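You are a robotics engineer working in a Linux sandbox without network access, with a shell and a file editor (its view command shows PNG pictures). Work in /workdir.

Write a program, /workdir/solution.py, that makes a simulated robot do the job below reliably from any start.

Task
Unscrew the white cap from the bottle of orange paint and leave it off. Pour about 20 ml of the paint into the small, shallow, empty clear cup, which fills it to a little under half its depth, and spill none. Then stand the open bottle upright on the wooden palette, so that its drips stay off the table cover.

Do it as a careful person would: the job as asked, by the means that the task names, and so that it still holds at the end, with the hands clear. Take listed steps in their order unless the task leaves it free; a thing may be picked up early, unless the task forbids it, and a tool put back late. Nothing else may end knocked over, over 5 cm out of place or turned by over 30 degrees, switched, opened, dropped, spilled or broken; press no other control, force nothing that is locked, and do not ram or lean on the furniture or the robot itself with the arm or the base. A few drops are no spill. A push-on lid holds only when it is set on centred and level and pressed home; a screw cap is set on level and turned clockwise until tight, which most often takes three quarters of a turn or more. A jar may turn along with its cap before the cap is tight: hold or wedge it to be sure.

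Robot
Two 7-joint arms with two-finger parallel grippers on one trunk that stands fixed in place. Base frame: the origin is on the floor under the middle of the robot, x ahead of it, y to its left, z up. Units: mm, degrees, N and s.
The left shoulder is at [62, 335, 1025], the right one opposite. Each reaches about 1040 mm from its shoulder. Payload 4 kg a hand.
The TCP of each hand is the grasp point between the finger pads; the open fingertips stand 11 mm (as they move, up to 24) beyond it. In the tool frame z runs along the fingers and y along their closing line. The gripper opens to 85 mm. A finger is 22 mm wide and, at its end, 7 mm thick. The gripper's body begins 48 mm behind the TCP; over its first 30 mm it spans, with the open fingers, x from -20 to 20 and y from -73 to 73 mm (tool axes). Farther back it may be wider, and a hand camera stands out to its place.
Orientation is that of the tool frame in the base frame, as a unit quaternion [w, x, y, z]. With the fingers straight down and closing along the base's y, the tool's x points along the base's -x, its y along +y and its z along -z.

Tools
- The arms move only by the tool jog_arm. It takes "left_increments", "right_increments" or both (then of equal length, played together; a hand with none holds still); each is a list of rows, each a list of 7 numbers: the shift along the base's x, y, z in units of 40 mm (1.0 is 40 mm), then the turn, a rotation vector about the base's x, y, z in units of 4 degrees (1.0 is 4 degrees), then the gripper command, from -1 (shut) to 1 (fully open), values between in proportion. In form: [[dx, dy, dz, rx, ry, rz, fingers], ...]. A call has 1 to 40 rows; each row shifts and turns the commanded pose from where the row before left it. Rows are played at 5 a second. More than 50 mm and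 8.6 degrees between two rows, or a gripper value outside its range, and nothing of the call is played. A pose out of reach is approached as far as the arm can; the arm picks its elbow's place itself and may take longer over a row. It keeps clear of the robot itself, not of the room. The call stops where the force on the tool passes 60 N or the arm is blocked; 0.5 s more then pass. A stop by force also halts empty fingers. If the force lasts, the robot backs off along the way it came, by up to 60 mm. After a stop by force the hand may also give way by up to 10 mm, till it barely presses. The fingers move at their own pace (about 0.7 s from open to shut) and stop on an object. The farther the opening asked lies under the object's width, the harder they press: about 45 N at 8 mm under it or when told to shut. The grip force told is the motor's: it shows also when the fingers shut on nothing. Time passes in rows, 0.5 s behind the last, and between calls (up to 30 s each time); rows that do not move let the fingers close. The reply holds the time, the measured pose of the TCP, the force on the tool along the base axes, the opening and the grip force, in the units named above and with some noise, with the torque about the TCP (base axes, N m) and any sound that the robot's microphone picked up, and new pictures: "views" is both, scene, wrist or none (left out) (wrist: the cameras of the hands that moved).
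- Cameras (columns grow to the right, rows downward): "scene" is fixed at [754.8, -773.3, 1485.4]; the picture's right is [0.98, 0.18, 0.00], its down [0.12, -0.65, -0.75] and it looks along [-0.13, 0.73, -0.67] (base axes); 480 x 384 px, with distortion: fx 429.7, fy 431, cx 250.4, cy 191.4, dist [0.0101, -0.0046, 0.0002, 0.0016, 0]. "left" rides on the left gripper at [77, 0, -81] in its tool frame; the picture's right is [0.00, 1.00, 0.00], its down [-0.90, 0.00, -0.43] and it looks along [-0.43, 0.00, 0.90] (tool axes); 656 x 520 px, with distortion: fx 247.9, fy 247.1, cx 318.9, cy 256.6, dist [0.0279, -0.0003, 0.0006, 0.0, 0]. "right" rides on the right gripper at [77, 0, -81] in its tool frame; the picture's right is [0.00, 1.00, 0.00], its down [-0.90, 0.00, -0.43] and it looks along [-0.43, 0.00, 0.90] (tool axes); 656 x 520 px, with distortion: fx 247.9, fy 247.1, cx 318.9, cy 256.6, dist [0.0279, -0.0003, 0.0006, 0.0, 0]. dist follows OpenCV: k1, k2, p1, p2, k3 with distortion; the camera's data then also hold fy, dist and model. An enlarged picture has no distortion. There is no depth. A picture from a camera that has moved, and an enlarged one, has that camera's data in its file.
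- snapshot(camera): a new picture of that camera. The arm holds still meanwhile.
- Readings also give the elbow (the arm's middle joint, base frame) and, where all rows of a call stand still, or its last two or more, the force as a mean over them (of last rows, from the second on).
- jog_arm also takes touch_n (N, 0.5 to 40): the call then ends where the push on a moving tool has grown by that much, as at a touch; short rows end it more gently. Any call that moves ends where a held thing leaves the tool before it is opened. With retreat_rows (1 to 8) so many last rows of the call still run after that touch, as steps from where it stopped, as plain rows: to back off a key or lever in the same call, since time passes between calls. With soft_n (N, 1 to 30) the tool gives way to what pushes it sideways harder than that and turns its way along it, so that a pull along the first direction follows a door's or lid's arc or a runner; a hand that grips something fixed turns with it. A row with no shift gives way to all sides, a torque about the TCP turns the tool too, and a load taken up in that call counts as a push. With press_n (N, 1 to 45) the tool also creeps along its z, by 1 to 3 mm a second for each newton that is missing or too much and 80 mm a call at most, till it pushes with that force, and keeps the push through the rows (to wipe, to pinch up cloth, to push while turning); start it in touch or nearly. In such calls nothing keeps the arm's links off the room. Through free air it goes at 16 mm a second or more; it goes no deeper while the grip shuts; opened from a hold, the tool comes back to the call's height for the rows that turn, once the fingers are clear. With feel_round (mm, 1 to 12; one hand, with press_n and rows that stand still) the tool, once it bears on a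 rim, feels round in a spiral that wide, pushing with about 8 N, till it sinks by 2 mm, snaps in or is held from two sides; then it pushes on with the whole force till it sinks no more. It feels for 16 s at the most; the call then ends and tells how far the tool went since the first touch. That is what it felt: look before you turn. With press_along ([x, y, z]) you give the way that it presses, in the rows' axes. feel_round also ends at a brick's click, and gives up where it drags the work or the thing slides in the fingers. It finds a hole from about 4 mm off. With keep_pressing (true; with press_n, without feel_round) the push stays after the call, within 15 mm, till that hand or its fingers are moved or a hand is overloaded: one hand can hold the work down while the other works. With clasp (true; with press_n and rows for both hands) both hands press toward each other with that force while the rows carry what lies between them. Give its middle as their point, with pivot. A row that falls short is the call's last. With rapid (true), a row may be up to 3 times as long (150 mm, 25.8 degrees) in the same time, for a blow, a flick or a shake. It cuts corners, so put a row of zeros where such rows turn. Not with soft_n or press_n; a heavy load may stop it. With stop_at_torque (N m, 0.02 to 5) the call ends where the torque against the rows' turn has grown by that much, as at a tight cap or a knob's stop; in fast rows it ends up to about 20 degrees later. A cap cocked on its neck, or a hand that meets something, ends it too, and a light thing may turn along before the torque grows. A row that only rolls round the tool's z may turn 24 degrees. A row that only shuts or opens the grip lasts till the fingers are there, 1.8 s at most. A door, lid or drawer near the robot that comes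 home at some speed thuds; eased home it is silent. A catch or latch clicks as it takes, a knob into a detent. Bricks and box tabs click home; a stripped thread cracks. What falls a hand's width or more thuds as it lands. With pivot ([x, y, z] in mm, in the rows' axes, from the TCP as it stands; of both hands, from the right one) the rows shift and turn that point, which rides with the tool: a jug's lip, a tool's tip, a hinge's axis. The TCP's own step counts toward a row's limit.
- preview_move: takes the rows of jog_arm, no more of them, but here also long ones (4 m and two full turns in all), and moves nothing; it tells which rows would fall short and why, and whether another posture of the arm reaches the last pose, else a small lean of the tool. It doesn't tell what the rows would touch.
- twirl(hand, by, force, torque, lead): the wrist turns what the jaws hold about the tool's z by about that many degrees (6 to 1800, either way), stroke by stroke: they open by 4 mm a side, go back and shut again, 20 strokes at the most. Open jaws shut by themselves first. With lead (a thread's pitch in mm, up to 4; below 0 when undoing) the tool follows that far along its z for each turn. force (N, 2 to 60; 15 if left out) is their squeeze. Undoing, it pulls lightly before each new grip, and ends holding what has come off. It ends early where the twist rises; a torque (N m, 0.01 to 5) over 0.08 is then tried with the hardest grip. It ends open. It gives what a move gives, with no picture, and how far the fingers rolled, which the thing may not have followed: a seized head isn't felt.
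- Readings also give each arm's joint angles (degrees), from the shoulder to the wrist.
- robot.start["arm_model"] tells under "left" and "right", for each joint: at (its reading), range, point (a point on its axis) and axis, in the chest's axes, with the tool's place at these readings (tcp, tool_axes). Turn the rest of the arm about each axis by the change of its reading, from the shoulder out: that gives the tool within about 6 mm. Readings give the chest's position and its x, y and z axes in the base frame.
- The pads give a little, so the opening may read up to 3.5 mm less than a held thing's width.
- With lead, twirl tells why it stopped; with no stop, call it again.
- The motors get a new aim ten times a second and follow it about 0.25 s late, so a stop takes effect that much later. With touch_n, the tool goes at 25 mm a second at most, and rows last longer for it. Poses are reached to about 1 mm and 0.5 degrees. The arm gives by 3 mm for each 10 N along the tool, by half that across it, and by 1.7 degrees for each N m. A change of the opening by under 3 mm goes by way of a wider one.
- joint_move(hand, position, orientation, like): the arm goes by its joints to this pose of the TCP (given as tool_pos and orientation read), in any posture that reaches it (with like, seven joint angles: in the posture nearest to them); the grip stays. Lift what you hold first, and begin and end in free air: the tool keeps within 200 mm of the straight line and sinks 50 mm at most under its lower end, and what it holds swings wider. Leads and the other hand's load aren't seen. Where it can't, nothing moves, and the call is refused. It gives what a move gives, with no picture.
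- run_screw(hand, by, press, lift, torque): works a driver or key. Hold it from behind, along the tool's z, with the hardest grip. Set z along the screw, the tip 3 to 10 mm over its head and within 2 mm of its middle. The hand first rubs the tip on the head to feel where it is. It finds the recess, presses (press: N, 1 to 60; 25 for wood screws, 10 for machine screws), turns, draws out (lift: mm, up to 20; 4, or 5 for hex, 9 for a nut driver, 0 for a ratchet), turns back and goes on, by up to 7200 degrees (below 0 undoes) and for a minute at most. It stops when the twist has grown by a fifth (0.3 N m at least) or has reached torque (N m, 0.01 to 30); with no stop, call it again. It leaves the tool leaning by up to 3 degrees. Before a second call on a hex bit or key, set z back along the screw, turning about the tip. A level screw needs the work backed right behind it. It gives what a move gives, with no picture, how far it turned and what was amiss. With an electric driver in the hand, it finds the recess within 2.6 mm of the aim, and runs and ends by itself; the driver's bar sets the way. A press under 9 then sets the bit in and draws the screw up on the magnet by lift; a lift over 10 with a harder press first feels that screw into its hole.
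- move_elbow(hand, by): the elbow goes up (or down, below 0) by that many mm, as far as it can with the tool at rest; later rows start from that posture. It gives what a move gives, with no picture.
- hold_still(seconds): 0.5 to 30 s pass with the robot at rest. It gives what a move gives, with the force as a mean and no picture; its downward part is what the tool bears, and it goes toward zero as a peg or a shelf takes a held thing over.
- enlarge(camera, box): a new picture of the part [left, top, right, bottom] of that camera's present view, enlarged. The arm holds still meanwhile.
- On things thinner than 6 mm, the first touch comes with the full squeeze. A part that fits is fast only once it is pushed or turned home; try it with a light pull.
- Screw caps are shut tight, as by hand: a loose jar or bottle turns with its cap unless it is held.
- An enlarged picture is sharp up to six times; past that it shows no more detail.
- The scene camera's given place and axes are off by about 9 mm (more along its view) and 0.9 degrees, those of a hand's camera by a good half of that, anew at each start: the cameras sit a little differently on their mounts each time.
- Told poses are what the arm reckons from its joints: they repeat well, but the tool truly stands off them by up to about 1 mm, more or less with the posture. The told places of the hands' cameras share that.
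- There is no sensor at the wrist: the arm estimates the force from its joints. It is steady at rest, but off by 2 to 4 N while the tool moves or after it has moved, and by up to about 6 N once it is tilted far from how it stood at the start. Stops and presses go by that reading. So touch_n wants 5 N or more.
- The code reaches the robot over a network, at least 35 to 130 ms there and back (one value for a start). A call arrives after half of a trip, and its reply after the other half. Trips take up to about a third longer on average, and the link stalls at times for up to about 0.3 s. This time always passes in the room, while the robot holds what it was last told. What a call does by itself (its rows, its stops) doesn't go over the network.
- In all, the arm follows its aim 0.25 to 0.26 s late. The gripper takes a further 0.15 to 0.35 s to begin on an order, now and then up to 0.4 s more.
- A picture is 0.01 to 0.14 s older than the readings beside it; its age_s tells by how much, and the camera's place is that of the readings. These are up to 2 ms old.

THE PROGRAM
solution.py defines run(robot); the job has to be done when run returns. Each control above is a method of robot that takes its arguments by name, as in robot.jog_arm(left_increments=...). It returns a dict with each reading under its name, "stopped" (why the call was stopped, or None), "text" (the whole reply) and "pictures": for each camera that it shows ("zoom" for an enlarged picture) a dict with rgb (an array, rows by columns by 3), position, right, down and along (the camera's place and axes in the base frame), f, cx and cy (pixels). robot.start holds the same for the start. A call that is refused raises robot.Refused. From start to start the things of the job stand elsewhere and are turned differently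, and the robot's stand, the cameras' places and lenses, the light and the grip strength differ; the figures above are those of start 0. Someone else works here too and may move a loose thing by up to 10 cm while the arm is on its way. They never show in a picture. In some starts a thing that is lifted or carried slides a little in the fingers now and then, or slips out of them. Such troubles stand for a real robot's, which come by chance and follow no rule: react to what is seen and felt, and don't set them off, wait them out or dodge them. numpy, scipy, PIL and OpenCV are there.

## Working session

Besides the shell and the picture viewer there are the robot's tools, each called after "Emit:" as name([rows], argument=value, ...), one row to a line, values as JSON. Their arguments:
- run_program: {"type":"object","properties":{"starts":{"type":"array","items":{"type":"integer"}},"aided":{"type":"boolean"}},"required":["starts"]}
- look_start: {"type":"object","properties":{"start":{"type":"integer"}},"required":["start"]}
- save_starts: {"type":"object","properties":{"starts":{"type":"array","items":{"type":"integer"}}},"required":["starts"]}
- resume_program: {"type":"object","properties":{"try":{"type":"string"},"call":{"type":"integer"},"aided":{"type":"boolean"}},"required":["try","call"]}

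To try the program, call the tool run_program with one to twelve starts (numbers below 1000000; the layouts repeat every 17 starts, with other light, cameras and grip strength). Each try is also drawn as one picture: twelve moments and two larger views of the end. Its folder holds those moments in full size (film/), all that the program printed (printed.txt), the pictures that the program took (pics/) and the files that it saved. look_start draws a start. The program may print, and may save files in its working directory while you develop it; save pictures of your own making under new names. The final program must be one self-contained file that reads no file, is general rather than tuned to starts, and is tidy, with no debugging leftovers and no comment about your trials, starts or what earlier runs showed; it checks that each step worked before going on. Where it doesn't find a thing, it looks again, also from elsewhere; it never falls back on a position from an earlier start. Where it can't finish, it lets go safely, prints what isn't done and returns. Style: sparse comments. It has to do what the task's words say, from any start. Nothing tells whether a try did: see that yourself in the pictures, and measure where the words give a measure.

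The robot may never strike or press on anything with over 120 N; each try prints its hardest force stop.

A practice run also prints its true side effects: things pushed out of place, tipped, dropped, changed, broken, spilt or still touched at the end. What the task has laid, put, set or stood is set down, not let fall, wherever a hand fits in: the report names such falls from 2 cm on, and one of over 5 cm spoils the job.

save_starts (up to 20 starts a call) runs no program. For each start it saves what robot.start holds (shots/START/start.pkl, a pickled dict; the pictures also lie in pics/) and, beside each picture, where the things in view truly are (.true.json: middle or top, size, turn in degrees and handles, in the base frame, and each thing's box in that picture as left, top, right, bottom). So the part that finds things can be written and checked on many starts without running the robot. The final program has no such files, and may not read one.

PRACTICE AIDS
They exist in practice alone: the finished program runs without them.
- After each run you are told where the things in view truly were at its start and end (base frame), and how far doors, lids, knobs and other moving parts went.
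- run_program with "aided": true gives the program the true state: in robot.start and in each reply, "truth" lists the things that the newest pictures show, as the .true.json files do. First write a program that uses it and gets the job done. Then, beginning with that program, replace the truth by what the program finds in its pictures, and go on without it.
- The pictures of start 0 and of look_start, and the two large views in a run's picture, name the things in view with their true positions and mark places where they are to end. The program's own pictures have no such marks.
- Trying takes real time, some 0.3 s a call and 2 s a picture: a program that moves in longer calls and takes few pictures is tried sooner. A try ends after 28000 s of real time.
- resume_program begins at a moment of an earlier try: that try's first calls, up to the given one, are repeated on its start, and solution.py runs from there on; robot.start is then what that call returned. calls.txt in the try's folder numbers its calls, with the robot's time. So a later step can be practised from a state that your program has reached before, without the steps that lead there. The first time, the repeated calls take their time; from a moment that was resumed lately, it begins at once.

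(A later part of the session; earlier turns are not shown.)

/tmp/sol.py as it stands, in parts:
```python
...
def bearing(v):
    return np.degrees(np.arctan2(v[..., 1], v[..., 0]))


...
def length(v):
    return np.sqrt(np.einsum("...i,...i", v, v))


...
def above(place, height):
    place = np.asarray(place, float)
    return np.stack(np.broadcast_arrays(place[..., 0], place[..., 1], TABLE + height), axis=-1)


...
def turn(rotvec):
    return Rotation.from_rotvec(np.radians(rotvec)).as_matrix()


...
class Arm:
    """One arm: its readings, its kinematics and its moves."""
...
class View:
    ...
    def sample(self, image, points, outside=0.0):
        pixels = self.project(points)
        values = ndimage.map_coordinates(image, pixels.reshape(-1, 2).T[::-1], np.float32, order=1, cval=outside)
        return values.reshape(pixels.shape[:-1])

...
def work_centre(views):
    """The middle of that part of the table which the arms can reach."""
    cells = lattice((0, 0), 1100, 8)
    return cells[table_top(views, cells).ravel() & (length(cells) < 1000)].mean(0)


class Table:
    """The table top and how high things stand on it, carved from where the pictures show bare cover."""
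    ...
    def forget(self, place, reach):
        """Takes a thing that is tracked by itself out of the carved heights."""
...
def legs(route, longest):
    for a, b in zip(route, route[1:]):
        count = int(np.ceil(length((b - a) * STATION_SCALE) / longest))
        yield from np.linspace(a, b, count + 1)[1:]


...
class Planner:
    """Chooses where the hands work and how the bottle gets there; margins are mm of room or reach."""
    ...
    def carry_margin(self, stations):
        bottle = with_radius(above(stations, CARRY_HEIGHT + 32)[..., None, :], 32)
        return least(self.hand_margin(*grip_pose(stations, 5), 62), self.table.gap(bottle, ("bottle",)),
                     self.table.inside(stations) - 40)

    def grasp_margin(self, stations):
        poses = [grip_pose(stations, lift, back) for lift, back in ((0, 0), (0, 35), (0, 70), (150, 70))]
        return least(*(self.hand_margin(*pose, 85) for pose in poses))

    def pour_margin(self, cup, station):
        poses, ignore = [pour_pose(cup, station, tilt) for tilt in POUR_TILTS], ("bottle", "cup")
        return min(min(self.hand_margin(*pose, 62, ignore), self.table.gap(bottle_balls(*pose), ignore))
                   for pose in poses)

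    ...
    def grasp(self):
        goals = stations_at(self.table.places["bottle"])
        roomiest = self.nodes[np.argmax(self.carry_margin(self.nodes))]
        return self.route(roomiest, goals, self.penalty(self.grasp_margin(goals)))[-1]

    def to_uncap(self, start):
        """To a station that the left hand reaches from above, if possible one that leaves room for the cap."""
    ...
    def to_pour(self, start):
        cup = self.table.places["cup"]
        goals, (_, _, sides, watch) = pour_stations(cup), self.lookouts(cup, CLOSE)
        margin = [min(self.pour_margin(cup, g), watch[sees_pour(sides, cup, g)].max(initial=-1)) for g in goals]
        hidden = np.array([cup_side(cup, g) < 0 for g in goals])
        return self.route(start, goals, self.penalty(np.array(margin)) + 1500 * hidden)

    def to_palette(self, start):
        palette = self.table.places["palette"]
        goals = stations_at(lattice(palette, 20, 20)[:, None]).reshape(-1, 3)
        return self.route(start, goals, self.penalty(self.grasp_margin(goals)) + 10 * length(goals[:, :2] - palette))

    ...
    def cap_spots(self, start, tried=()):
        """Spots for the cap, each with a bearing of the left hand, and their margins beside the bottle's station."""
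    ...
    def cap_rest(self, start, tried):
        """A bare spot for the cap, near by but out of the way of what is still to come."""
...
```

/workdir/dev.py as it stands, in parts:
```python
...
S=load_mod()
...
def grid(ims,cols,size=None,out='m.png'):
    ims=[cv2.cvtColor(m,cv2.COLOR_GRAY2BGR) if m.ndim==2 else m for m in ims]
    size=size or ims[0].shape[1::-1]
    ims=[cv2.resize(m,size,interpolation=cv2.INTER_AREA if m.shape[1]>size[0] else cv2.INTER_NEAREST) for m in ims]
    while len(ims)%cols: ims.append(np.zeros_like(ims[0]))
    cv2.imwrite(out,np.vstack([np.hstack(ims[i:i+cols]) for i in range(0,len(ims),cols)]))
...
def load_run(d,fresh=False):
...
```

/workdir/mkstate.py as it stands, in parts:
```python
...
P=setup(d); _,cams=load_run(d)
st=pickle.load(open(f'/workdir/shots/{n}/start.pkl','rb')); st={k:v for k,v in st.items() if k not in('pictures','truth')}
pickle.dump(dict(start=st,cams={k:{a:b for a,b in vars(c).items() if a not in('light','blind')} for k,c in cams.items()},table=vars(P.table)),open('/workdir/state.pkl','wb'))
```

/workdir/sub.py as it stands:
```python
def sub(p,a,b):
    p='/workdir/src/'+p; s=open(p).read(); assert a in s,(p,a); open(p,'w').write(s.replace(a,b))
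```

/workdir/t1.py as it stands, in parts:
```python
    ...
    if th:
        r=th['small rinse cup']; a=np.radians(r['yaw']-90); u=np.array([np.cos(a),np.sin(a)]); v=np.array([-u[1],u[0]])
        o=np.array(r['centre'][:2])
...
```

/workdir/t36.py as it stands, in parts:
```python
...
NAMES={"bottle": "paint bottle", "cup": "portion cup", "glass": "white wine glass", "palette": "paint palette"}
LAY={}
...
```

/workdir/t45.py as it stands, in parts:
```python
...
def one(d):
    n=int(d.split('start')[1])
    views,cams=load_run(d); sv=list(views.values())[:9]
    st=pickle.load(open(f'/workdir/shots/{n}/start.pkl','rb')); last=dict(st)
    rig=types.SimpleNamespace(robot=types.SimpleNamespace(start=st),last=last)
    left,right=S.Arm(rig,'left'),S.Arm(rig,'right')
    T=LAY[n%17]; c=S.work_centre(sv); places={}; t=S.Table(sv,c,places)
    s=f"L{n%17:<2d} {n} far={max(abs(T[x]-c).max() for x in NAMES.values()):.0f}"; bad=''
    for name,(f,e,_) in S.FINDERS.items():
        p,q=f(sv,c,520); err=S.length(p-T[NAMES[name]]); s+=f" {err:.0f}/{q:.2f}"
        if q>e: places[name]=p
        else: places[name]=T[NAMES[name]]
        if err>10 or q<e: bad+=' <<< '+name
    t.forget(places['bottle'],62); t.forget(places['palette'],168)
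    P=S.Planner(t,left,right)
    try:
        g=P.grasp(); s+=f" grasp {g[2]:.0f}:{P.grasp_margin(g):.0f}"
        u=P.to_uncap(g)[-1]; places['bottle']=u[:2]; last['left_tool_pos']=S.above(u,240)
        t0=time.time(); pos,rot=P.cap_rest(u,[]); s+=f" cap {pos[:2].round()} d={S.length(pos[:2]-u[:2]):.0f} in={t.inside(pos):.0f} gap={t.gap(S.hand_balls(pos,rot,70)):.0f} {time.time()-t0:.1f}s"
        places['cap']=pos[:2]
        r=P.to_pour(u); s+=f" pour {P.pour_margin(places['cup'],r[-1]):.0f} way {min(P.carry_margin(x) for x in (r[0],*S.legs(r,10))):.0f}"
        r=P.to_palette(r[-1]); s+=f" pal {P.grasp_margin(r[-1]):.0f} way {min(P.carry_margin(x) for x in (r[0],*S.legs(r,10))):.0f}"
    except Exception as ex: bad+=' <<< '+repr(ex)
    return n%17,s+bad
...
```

View /workdir/m.png

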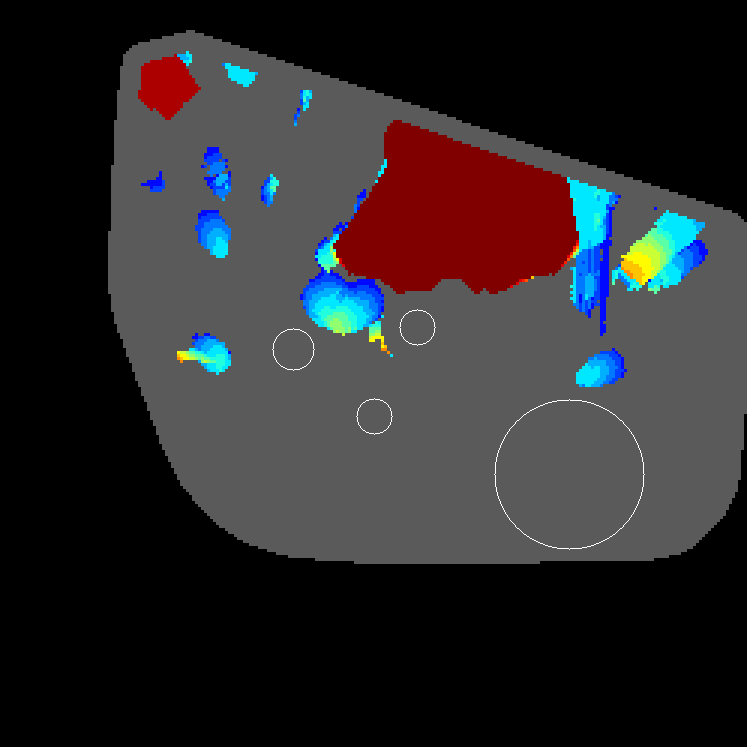

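View /workdir/m1.png

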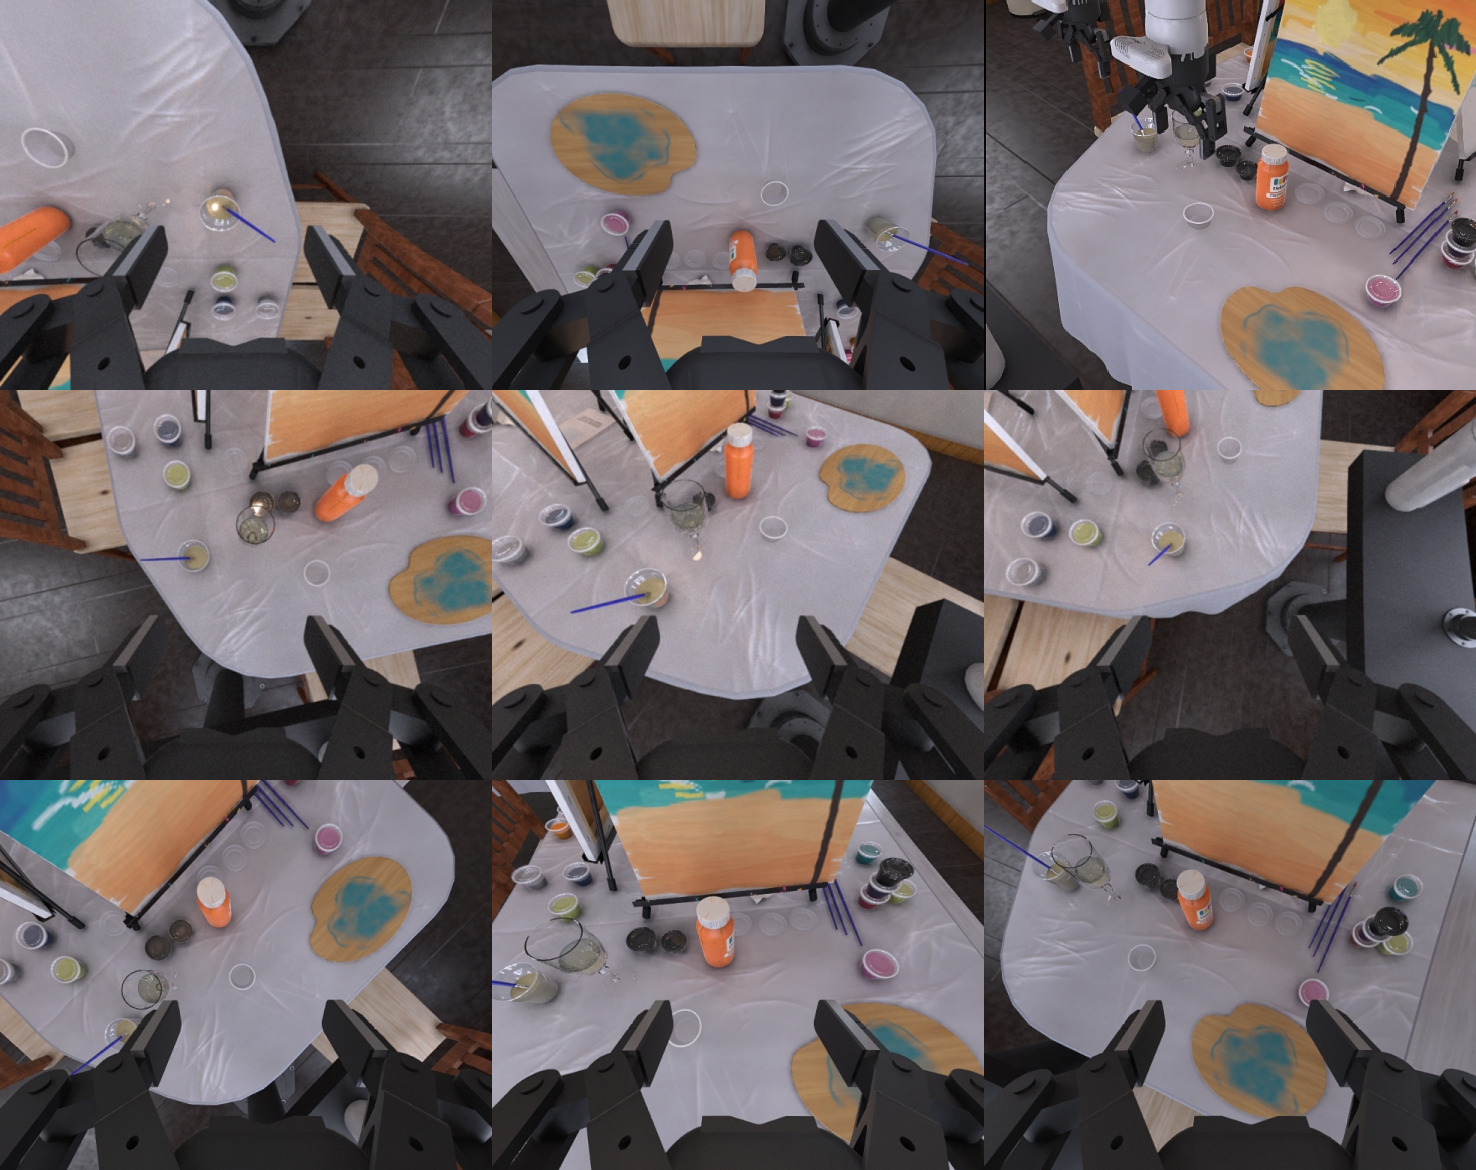

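```bash
cd /workdir && cat > t62.py <<'EOF'
from dev import *
d='/workdir/runs/'+sys.argv[1]
views,cams=load_run(d); sv=list(views.values())[:9]
ims=[]
for v in sv:
    red,yel,light=v.tints
    im=v.rgb[...,::-1].copy()
    im[(v.cover<0.5)]=(im[v.cover<0.5]*0.5).astype(np.uint8)
    near=(v.cover<0.5)&(np.hypot(red,yel)<0.16)&(light>-0.4); im[near]=(0,0,255)
    dark=(v.cover<0.5)&(np.hypot(red,yel)<0.16)&(light<=-0.4)&(light>-0.7); im[dark]=(255,0,0)
    ims.append(im)
    print(v.camera.name,v.camera.white, [[round(float(v.sample(t,S.above(np.array([p]),0))[0]),2) for t in v.tints] for p in ([640,-450],[682,-500],[720,-500],[660,-390],[560,-450],[400,-400])])
grid(ims,3,(492,390),'m1.png')
EOF
python3 t62.py 033_start5010
```

```text
left [162. 152. 159.] [[0.05, -0.0, -0.21], [0.57, 0.49, -0.24], [0.6, 0.54, -0.34], [0.03, 0.01, -0.06], [-0.01, -0.0, 0.01], [-0.02, -0.03, 0.18]]
right [143. 137. 146.] [[0.08, 0.01, -0.27], [0.07, 0.02, -0.19], [0.06, 0.01, -0.2], [0.06, 0.01, -0.09], [0.03, 0.01, 0.06], [-0.01, -0.03, 0.1]]
scene [158. 151. 161.] [[0.11, 0.03, -0.3], [0.09, 0.03, -0.25], [0.07, 0.03, -0.23], [0.09, 0.02, -0.12], [0.03, 0.01, 0.01], [0.01, -0.01, 0.08]]
left [162. 152. 159.] [[0.07, 0.0, -0.3], [0.56, 0.49, -0.23], [0.44, 0.28, -0.1], [0.06, 0.01, -0.13], [0.0, -0.01, -0.04], [-0.02, -0.04, 0.06]]
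left [162. 152. 159.] [[0.06, 0.02, -0.22], [0.55, 0.4, -0.19], [0.59, 0.62, -0.31], [0.05, 0.01, -0.06], [-0.0, -0.01, 0.05], [-0.02, -0.03, 0.11]]
left [162. 152. 159.] [[0.06, 0.01, -0.21], [0.58, 0.53, -0.21], [0.66, 0.56, -0.45], [0.04, 0.0, -0.02], [-0.01, 0.01, 0.05], [-0.02, -0.03, 0.13]]
right [143. 137. 146.] [[0.09, 0.01, -0.22], [0.05, 0.02, -0.11], [0.03, 0.08, 0.21], [0.06, 0.02, -0.07], [0.01, 0.0, 0.06], [-0.01, -0.03, 0.14]]
right [143. 137. 146.] [[0.1, 0.01, -0.21], [0.08, 0.03, -0.13], [0.06, 0.02, -0.13], [0.07, 0.01, -0.05], [0.02, 0.01, 0.1], [-0.01, -0.02, -0.09]]
right [143. 137. 146.] [[0.07, 0.02, -0.34], [0.08, 0.04, -0.25], [0.07, 0.02, -0.24], [0.06, 0.01, -0.16], [0.0, -0.0, -0.05], [-0.01, -0.02, -0.0]]
```

View /workdir/m1.png

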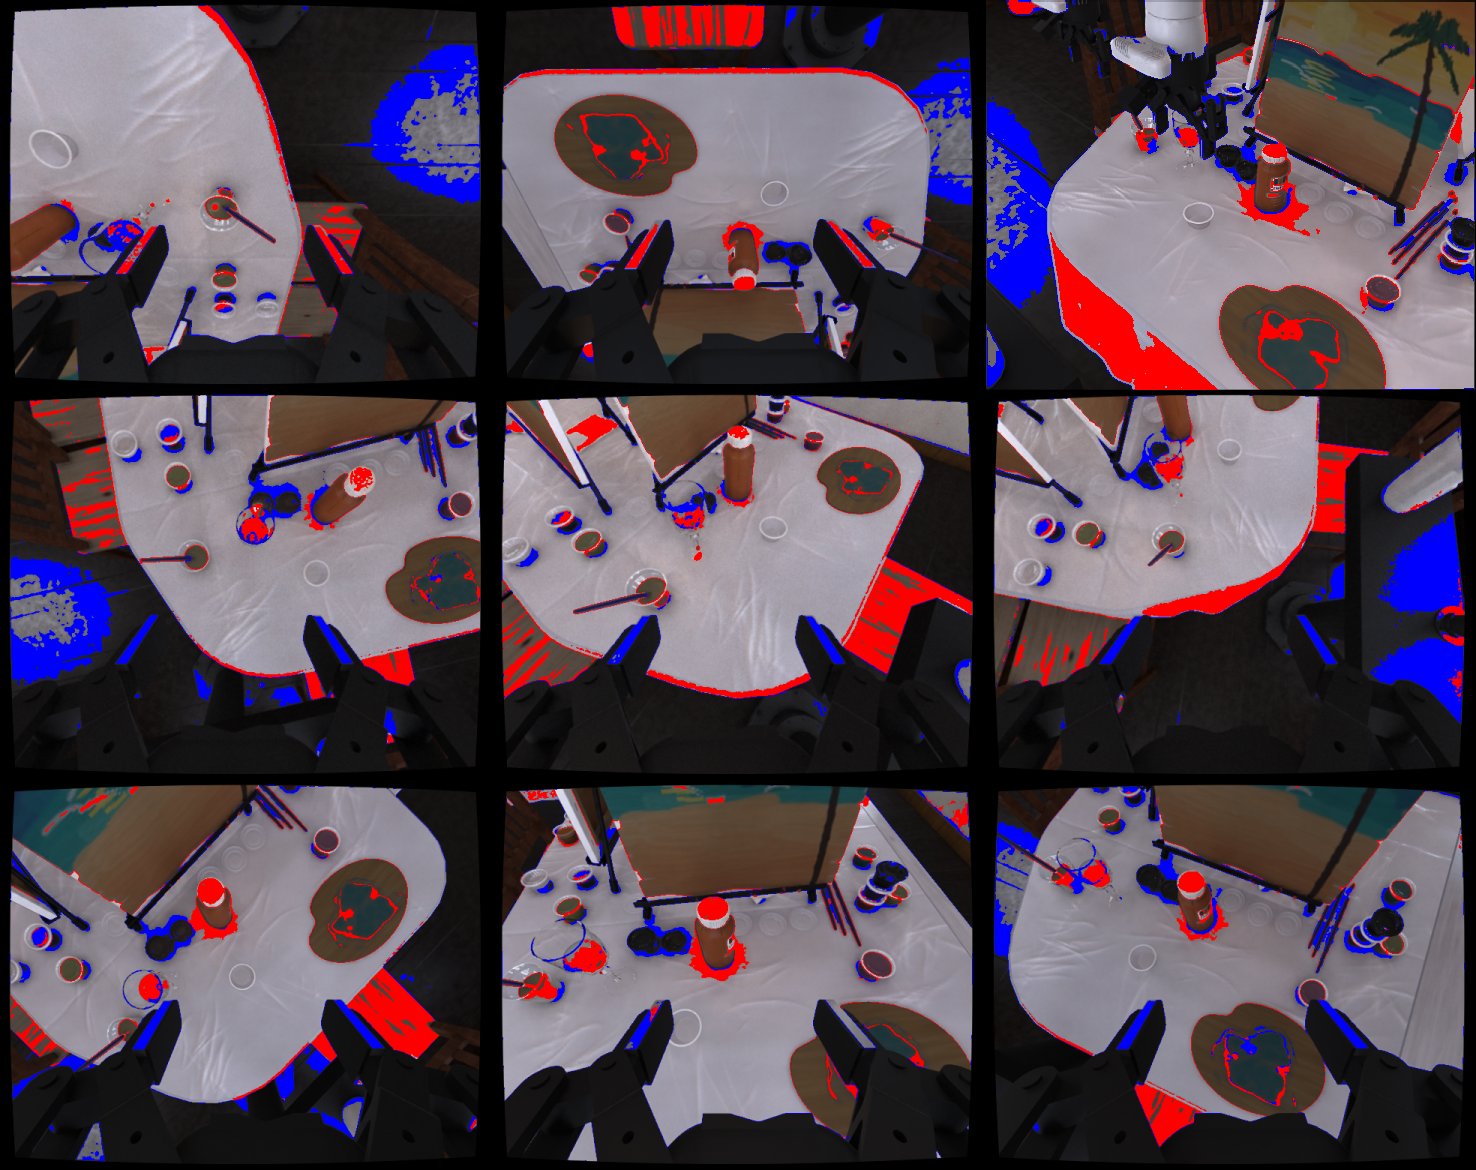

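```bash
cd /workdir && cp -r src /tmp/src_033 && cp solution.py /tmp/solution_033.py && cat t36.py | head -30; for k in 020 021 022 023 024 025 026 027 028 032 033; do echo -n "$k: "; for d in runs/${k}_*; do n=${d#*start}; [ -f shots/$n/start.pkl ] && echo -n "$n " || echo -n "($n) "; done; echo; done
```

```text
from dev import *
from multiprocessing import Pool
NAMES={"bottle": "paint bottle", "cup": "portion cup", "glass": "white wine glass", "palette": "paint palette"}
LAY={}
for f in glob.glob('/workdir/shots/*/start.pkl'):
    n=int(f.split('/')[-2]); LAY.setdefault(n%17,{}).update(truth(f'start{n}'))
def one(d):
    n=int(d.split('start')[1])
    views,cams=load_run(d); sv=list(views.values())[:9]
    T=LAY[n%17]; c=S.work_centre(sv)
    far=max(abs(T[x]-c).max() for x in [*NAMES.values(),'round brush'])
    s=f"{os.path.basename(d):16s} L{n%17:<2d} c={c.round()} far={far:.0f} "
    t=time.time(); bad=''
    for name,(f,enough,_) in S.FINDERS.items():
        p,q=f(sv,c,520); e=S.length(p-T[NAMES[name]]); s+=f" {name} {e:.0f}/{q:.3f}"
        if e>10 or q<enough: bad+=' <<< '+name
    return s+f" {time.time()-t:.0f}s"+bad
if __name__=='__main__':
    ds=sorted(sum([glob.glob(f'/workdir/runs/{k}_*') for k in sys.argv[1:]],[]))
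    with Pool(2) as p:
        for s in p.imap(one,ds): print(s,flush=True)
020: 2001 2002 2003 2004 2005 2006 2007 2008 2009 2010 2011 2012 
021: (runs/021_*) 
022: 2004 3001 3002 3003 3004 3005 3006 3007 3008 3009 3010 3011 
023: (runs/023_*) 
024: (runs/024_*) 
025: (runs/025_*) 
026: (runs/026_*) 
027: 3009 4002 4006 4008 4014 4026 4031 4040 4041 4046 4050 4057 
028: 109 2001 3002 4002 4006 4040 
032: 4003 4004 4005 4007 4009 4010 4012 4013 
033: 5001 5002 5003 5004 5005 5006 5007 5008 5009 5010 5011 5012 
```

```bash
cd /workdir && cat > t63.py <<'EOF'
from t36 import *
from functools import cached_property
def cover_variant(k):
    def cover(self):
        red, yellow, light = self.tints
        if k==0: m=np.hypot(red, yellow) < 0.075
        else: m=np.hypot(red-np.clip(red,0,k), yellow) < 0.075
        return (m & (light > -0.4)).astype(np.float32)
    return cover
def plan(sv,st,T,found):
    last=dict(st)
    rig=types.SimpleNamespace(robot=types.SimpleNamespace(start=st),last=last)
    left,right=S.Arm(rig,'left'),S.Arm(rig,'right')
    c=S.work_centre(sv); places={k:T[v].copy() for k,v in NAMES.items()}; t=S.Table(sv,c,places)
    t.forget(places['bottle'],62); t.forget(places['palette'],168)
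    P=S.Planner(t,left,right); r=dict()
    for nm,rad in (('small rinse cup',25),('cup of black paint',25),('small cup of black paint',20),('cup of mauve paint',25)):
        if nm in T: r[nm]=t.heights.ravel()[S.length(t.cells-T[nm])<rad].mean()
    r['area']=(t.heights>0).sum()
    try:
        g=P.grasp(); r['grasp']=P.grasp_margin(g)
        u=P.to_uncap(g)[-1]; places['bottle']=u[:2]; last['left_tool_pos']=S.above(u,240)
        sp=P.cap_rest(u,[]); r['cap']=P.cap_spots(u)[1].max(); places['cap']=sp[:2]
        ro=P.to_pour(u); r['pour']=P.pour_margin(places['cup'],ro[-1]); r['way1']=min(P.carry_margin(x) for x in (ro[0],*S.legs(ro,10)))
        ro=P.to_palette(ro[-1]); r['pal']=P.grasp_margin(ro[-1]); r['way2']=min(P.carry_margin(x) for x in (ro[0],*S.legs(ro,10)))
    except Exception as ex: r['err']=repr(ex)
    return r,t.heights
def one(d):
    n=int(d.split('start')[1])
    views,cams=load_run(d); sv=list(views.values())[:9]
    st=pickle.load(open(f'/workdir/shots/{n}/start.pkl','rb')); T=LAY[n%17]; out=[]
    for k in (0,0.07):
        for v in sv: v.__dict__['cover']=cover_variant(k)(v)
        out.append(plan(sv,st,T,None))
    return n%17,n,out
if __name__=='__main__':
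    ds=sorted(sum([glob.glob(f'/workdir/runs/{k}_*') for k in sys.argv[1:]],[]))
    with Pool(2) as p: R=p.map(one,ds,1)
    R.sort(key=lambda r:r[:2]); pickle.dump(R,open('/tmp/t63.pkl','wb'))
    for L,n,out in R:
        print(f'L{L:<2d} {n:4d}',' | '.join(' '.join(f'{v:3.0f}' if not isinstance(v,str) else v for k,v in r.items()) for r,_ in out))
EOF
time python3 t63.py 020 022 027 032 033
```

```text
L0  2006  59  42  40 6593  43  47  77  18  50  18 |  59  42  40 6512  45  47  80  18  50  18
L0  3009  68  44  39 5037  33  41  63  18  49  18 |  68  44  39 4893  40  43  71  18  49  18
L0  3009  69  44  39 5024  33  43  63  18  49  18 |  69  44  39 4908  40  43  70  18  49  18
L0  4012  52  42  39 6319  45  55  52  18  94  18 |  52  42  39 6168  45  55  52  18  94  18
L0  4046  56  42  40 5430  40  52  58  18  95  18 |  56  42  40 5357  45  52  72  18  95  18
L1  2007  51  43  39 5848  70  55  50  18  87  18 |  51  43  39 5597  70  55  50  18  87  18
L1  3010  53  43  39 5512  70  51  49  18  90  18 |  53  43  39 5374  71  51  49  18  90  18
L1  4013  52  42  35 5941  55  50  49  18  87  18 |  52  42  35 5794  69  51  49  18  87  18
L2  2008  59  42  37 5046  76  50  36  18  84  18 |  60  42  37 4921  76  50  36  18  84  18
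L2  3011  47  42  38 5542 123  50  50  18 100  18 |  47  43  38 5477  73  50  44  18  90  18
L2  4014  56  41  37 4364  87  48  40  18  87  18 |  56  41  37 4284  76  48  40  18  87  18
L2  4031  46  39  36 5277  69  50  40  18  87  18 |  47  39  36 5175  73  50  44  18  90  18
L3  2009  52  41  35 5458  62  49  41  18  76  18 |  52  41  35 5375  62  49  41  18  76  18
L3  5001  44  41  37 4736  66  48  37  18  66  18 |  44  41  37 4620  66  50  37  18  66  18
L4  2010  48  42  40 5937  41  48  72  18  87  18 |  49  42  40 5757  41  48  72  18  87  18
L4  4050  48  46  37 5924  41  51  79  18  87  18 |  48  46  37 5839  41  51  79  18  87  18
L4  5002  54  40  39 5379  41  50  72  18  87  18 |  54  40  39 5310  41  50  72  18  87  18
L5  2011  46  41  44 6603  57  50  83  18  80  18 |  46  41  44 6563  57  50  83  18  80  18
L5  5003  59  38  35 4978  57  47 112  18  80  18 |  59  38  35 5208  57  47 112  18  80  18
L6  2012  52  43  37 4632  58  61  33  18  94  18 |  53  42  37 4523  58  64  33  18  97  18
L6  5004  57  41  38 4829  58  61  33  18  94  18 |  57  41  38 4790  58  61  37  18  94  18
L7  4002  52  46  37  36 6600  71  20  58  18  35  18 |  52  47  37  34 6555  71  20  58  18  35  18
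L7  5005  52  43  39  36 7508  76  15  57  18  45  18 |  52  43  39  34 7409  72  15  57  18  45  18
L8  4003  51  40  36 5465  71  56  91  18  77  18 |  51  40  36 5353  71  56  91  18  77  18
L8  5006  52  44  39 5702  71  55  92  18  75  18 |  52  44  39 5603  71  55  92  18  75  18
L9  3001  45  43  39 5642  35  57  59  18  93  18 |  45  43  39 5555  34  63  59  18  96  18
L9  4004  53  43  37 5450  35  54  60  18 100  18 |  52  43  37 5603  46  50  76  18 107  18
L9  5007  54  43  37 6856  34  60  54  18  91  18 |  54  43  37 6681  35  60  54  18  98  18
L10 3002  49  47  44  39 5827  83  38  35  18  25  18 |  49  48  44  37 5749  83  38  35  18  25  18
L10 4005  49  45  40  34 5323  73  39  32  18  24  18 |  48  45  40  32 5290  82  39  32  18  24  18
L10 5008  47  47  40  38 4937  64  40  32  18  25  18 |  47  47  39  36 4816  67  40  32  18  25  18
L11 3003  58  44  38 5849  69  15  71  18  42  18 |  58  44  38 5751  68  15  72  18  42  18
L11 4006  52  45  38 5972  61  12  74  18  42  18 |  52  45  38 5874  63  12  74  18  42  18
L11 4040  49  46  39 5644  62  15  44  18  42  18 |  49  46  39 5571  66  15  44  18  42  18
L11 4057  46  42  39 4222  74  14  73  18  42  18 |  44  42  40 4187  74  20  75  18  42  18
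L11 5009  51  44  41 5474  60  21  71  18  42  18 |  50  44  41 5358  61  21  71  18  42  18
L12 2001  51  44  42  37 4870  35  38  73  18  44  18 |  51  44  41  36 4800  47  38  79  18  44  18
L12 3004  49  45  39  35 5187  44  31  79  18  43  18 |  48  44  39  34 5090  44  31  79  18  43  18
L12 4007  49  45  43  35 4958  35  34  79  18  43  18 |  50  45  43  34 4904  35  34  79  18  43  18
L12 4041  52  46  42  37 4157  49  35  79  18  43  18 |  52  47  41  36 4085  42  35  79  18  43  18
L12 5010  52  45  43  37 5813 Trouble('there is no clear way for the bottle') |  52  45  43  36 5679  35  32  70  18  43  18
L13 2002  52  40 5321  61  57  75  18  87  18 |  52  40 5256  61  57  75  18  87  18
L13 3005  48  43 7100  77  59  52  18  48  18 |  48  43 7035  84  59  52  18  48  18
L13 4008  49  41 5130  76  58  46  18  87  18 |  50  41 5227  82  58  64  18  87  18
L13 5011  55  43 5029  76  58  52  18  80  18 |  55  43 4935  76  58  52  18  80  18
L14 2003  51  47  42 6245  53  71  70  18  70  18 |  51  47  42 6062  56  71  70  18  70  18
L14 3006  54  45  40 5397  56  73  39  18  70  18 |  54  45  40 5320  51  73  39  18  70  18
L14 4009  53  43  40 4797  56  70  70  18  70  18 |  53  44  41 4757  53  70  70  18  70  18
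L14 4026  65  41  40 6176  53  73  67  18  68  18 |  65  41  41 6001  48  73  67  18  68  18
L14 5012  69  39  39 3840  53  67  71  18  51  18 |  68  39  39 3752  54  67  71  18  51  18
L15 2004  50  37  28 4815  45  50  87  18  80  18 |  51  35  28 4756  45  50  86  18  76  18
L15 2004  50  36  28 4948  45  50  86  18  76  18 |  50  35  28 4783  45  50  86  18  76  18
L15 3007  51  36  36 4974  45  49  87  18 121  18 |  51  35  35 4882  45  49  90  18 121  18
L15 4010  54  42  40 6204  36  50  88  18  80  18 |  54  42  40 6093  36  50  88  18  80  18
L16 2005  55  40  36 4628  69  71  63  18  87  18 |  55  40  36 4572  69  71  63  18  87  18
L16 3008  54  43  37 5390  69  71  60  18  89  18 |  54  43  37 5298  69  71  60  18  89  18
real	7m17.687s
user	11m5.475s
sys	0m28.913s
```

```bash
cd /workdir && python3 - <<'EOF'
from sub import sub
sub('c_view.py','''        red, yellow, light = self.tints
        return ((np.hypot(red, yellow) < 0.075) & (light > -0.4)).astype(np.float32)''','''        """Bare table cover, which the bottle tints a little red."""
        red, yellow, light = self.tints
        return ((np.hypot(red - np.clip(red, 0, 0.07), yellow) < 0.075) & (light > -0.4)).astype(np.float32)''')
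EOF
cat > t64.py <<'EOF'
from t36 import *
import json
TURN={}
for f in glob.glob('/workdir/shots/*/pics/*.true.json'):
    n=int(f.split('/')[3])
    for t in json.load(open(f))['things']:
        if t['name']=='white wine glass': TURN[n%17]=t['turn'] if 'turn' in t else t
if __name__=='__main__':
    for L in range(17):
        T=LAY[L]; g=T['white wine glass']; a=S.bearing(T['small rinse cup']-g); 
        R=S.turn([0,0,-(a-S.bearing(np.array([-9,136.])))])[:2,:2]
        print(L,round(a-S.bearing(np.array([-9,136.]))),'robot',(R@-g).round(),*[(k,(R@(T[NAMES[k]]-g)).round().tolist()) for k in ('bottle','cup','palette')], 'b-c',S.length(T[NAMES['bottle']]-T[NAMES['cup']]).round(),'b-p',S.length(T[NAMES['bottle']]-T[NAMES['palette']]).round(),'c-p',S.length(T[NAMES['cup']]-T[NAMES['palette']]).round())
EOF
python3 t64.py
```

```text
0 45 robot [-544.  293.] ('bottle', [21.0, -385.0]) ('cup', [12.0, -269.0]) ('palette', [-235.0, -463.0]) b-c 117.0 b-p 268.0 c-p 314.0
1 45 robot [-594.  293.] ('bottle', [9.0, -272.0]) ('cup', [-28.0, -139.0]) ('palette', [-205.0, -457.0]) b-c 139.0 b-p 283.0 c-p 364.0
2 45 robot [-594.  293.] ('bottle', [-151.0, -238.0]) ('cup', [-97.0, -9.0]) ('palette', [-205.0, -457.0]) b-c 235.0 b-p 226.0 c-p 461.0
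3 45 robot [-594.  293.] ('bottle', [-169.0, -208.0]) ('cup', [-97.0, -12.0]) ('palette', [-265.0, -472.0]) b-c 209.0 b-p 280.0 c-p 490.0
4 45 robot [-594.  293.] ('bottle', [-112.0, -56.0]) ('cup', [-129.0, 98.0]) ('palette', [-205.0, -457.0]) b-c 155.0 b-p 411.0 c-p 560.0
5 45 robot [-594.  343.] ('bottle', [-63.0, -189.0]) ('cup', [-147.0, -267.0]) ('palette', [-205.0, -457.0]) b-c 115.0 b-p 304.0 c-p 199.0
6 45 robot [-544.  293.] ('bottle', [-168.0, -255.0]) ('cup', [-40.0, -100.0]) ('palette', [-205.0, -457.0]) b-c 201.0 b-p 206.0 c-p 394.0
7 0 robot [-644.  293.] ('bottle', [-164.0, -49.0]) ('cup', [22.0, -247.0]) ('palette', [-204.0, -457.0]) b-c 272.0 b-p 410.0 c-p 309.0
8 45 robot [-594.  293.] ('bottle', [-37.0, -331.0]) ('cup', [-62.0, -163.0]) ('palette', [-245.0, -427.0]) b-c 170.0 b-p 229.0 c-p 321.0
9 45 robot [-594.  343.] ('bottle', [-9.0, -392.0]) ('cup', [-137.0, -116.0]) ('palette', [-205.0, -457.0]) b-c 304.0 b-p 207.0 c-p 348.0
10 0 robot [-594.  242.] ('bottle', [-40.0, -270.0]) ('cup', [-84.0, 8.0]) ('palette', [-228.0, -460.0]) b-c 281.0 b-p 267.0 c-p 490.0
11 0 robot [-644.  293.] ('bottle', [4.0, -253.0]) ('cup', [-97.0, -126.0]) ('palette', [-222.0, -396.0]) b-c 162.0 b-p 267.0 c-p 298.0
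12 0 robot [-644.  243.] ('bottle', [38.0, -206.0]) ('cup', [-111.0, -135.0]) ('palette', [-204.0, -457.0]) b-c 165.0 b-p 349.0 c-p 335.0
13 45 robot [-594.  343.] ('bottle', [-58.0, -192.0]) ('cup', [-138.0, -53.0]) ('palette', [-251.0, -471.0]) b-c 160.0 b-p 340.0 c-p 433.0
14 45 robot [-543.  243.] ('bottle', [-17.0, -361.0]) ('cup', [-160.0, -85.0]) ('palette', [-254.0, -315.0]) b-c 312.0 b-p 241.0 c-p 249.0
15 45 robot [-644.  344.] ('bottle', [-57.0, -85.0]) ('cup', [-4.0, -218.0]) ('palette', [-261.0, -431.0]) b-c 142.0 b-p 401.0 c-p 333.0
16 45 robot [-594.  293.] ('bottle', [-156.0, -246.0]) ('cup', [-114.0, -90.0]) ('palette', [-205.0, -457.0]) b-c 162.0 b-p 217.0 c-p 379.0
```

```bash
cd /workdir && cat > t65.py <<'EOF'
from t36 import *
import copy
def frame(L):
    T=LAY[L]; g=T['white wine glass']; a=S.bearing(T['small rinse cup']-g)-S.bearing(np.array([-9,136.]))
    return g,S.turn([0,0,a])[:2,:2]
def base(d):
    n=int(d.split('start')[1]); T=LAY[n%17]
    f=f'/tmp/map_{os.path.basename(d)}.pkl'
    st=pickle.load(open(f'/workdir/shots/{n}/start.pkl','rb')); last=dict(st)
    rig=types.SimpleNamespace(robot=types.SimpleNamespace(start=st),last=last)
    left,right=S.Arm(rig,'left'),S.Arm(rig,'right')
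    if os.path.exists(f):
        t=S.Table.__new__(S.Table); t.__dict__.update(pickle.load(open(f,'rb')))
    else:
        views,cams=load_run(d); sv=list(views.values())[:9]
        places={k:T[v].copy() for k,v in NAMES.items()}; t=S.Table(sv,S.work_centre(sv),places)
        t.forget(places['bottle'],62); t.forget(places['palette'],168)
        pickle.dump(t.__dict__,open(f,'wb'))
    return n,t,S.Planner(t,left,right),last
def sample(L,rng):
    g,R=frame(L)
    while True:
        b=rng.uniform([-180,-400],[45,-30]); c=rng.uniform([-170,-290],[30,110]); p=rng.uniform([-265,-475],[-204,-310]) if rng.random()<0.5 else np.array([-205.,-457])
        if S.length(b-c)<112 or S.length(b-p)<200 or S.length(c-p)<195 or S.length(b)<100 or S.length(c)<84 or S.length(c-[-9,136])<85 or S.length(b-[-29,-514])<110 or S.length(b-[73,-113])<95 or S.length(c-[73,-113])<95: continue
        return dict(bottle=g+R@b,cup=g+R@c,palette=g+R@p,glass=g.copy()),(b,c,p)
def chain(P,last):
    places=P.table.places; r={}
    try:
        r['stage']='grasp'; g=P.grasp(); r['grasp']=P.grasp_margin(g)
        r['stage']='uncap'; u=P.to_uncap(g)[-1]; places['bottle']=u[:2]; last['left_tool_pos']=S.above(u,240)
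        r['stage']='cap'
        try: sp=P.cap_rest(u,[])
        except S.Trouble:
            r['stow']=1; u=P.to_pour(u)[-1]; places['bottle']=u[:2]; sp=P.cap_rest(u,[])
        r['cap']=P.cap_spots(u)[1].max(); places['cap']=sp[:2]
        r['stage']='pour'; ro=P.to_pour(u); r['pour']=P.pour_margin(places['cup'],ro[-1]); r['way1']=min(P.carry_margin(x) for x in (ro[0],*S.legs(ro,10)))
        r['stage']='pal'; ro=P.to_palette(ro[-1]); r['pal']=P.grasp_margin(ro[-1]); r['way2']=min(P.carry_margin(x) for x in (ro[0],*S.legs(ro,10)))
        r['stage']='ok'
    except S.Trouble as ex: r['err']=str(ex)
    return r
def one(d):
    n,t,P,last=base(d); rng=np.random.default_rng(n); out=[]
    for i in range(int(os.environ.get('N',12))):
        pl,loc=sample(n%17,rng); t.places.clear(); t.places.update(pl)
        out.append((d,i,loc,chain(P,last)))
    return out
DS=['027_start4046','032_start4013','027_start4031','033_start5001','033_start5002','033_start5003','033_start5004','033_start5005','033_start5006','033_start5007','033_start5008','033_start5009','033_start5010','033_start5011','033_start5012','032_start4010','022_start3008']
if __name__=='__main__':
    with Pool(2) as p: R=sum(p.map(one,['/workdir/runs/'+d for d in DS],1),[])
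    pickle.dump(R,open('/tmp/t65.pkl','wb'))
    from collections import Counter
    print(Counter(r['stage'] for *_,r in R), 'stow',sum('stow' in r for *_,r in R))
    for d,i,loc,r in R:
        if r['stage']!='ok' or min(v for k,v in r.items() if k not in('stage','stow'))<4:
            print(d[-4:],'L',int(d[-4:])%17,i,*[x.round().astype(int).tolist() for x in loc],{k:(round(float(v)) if not isinstance(v,str) else v) for k,v in r.items() if k!='err'})
EOF
time python3 t65.py
```

```text
Counter({'ok': 204}) stow 0
5005 L 7 10 [-136, -150] [-127, 95] [-205, -457] {'stage': 'ok', 'grasp': 72, 'cap': 3, 'pour': 77, 'way1': 18, 'pal': 45, 'way2': 18}
real	5m24.975s
user	9m39.585s
sys	0m12.916s
```

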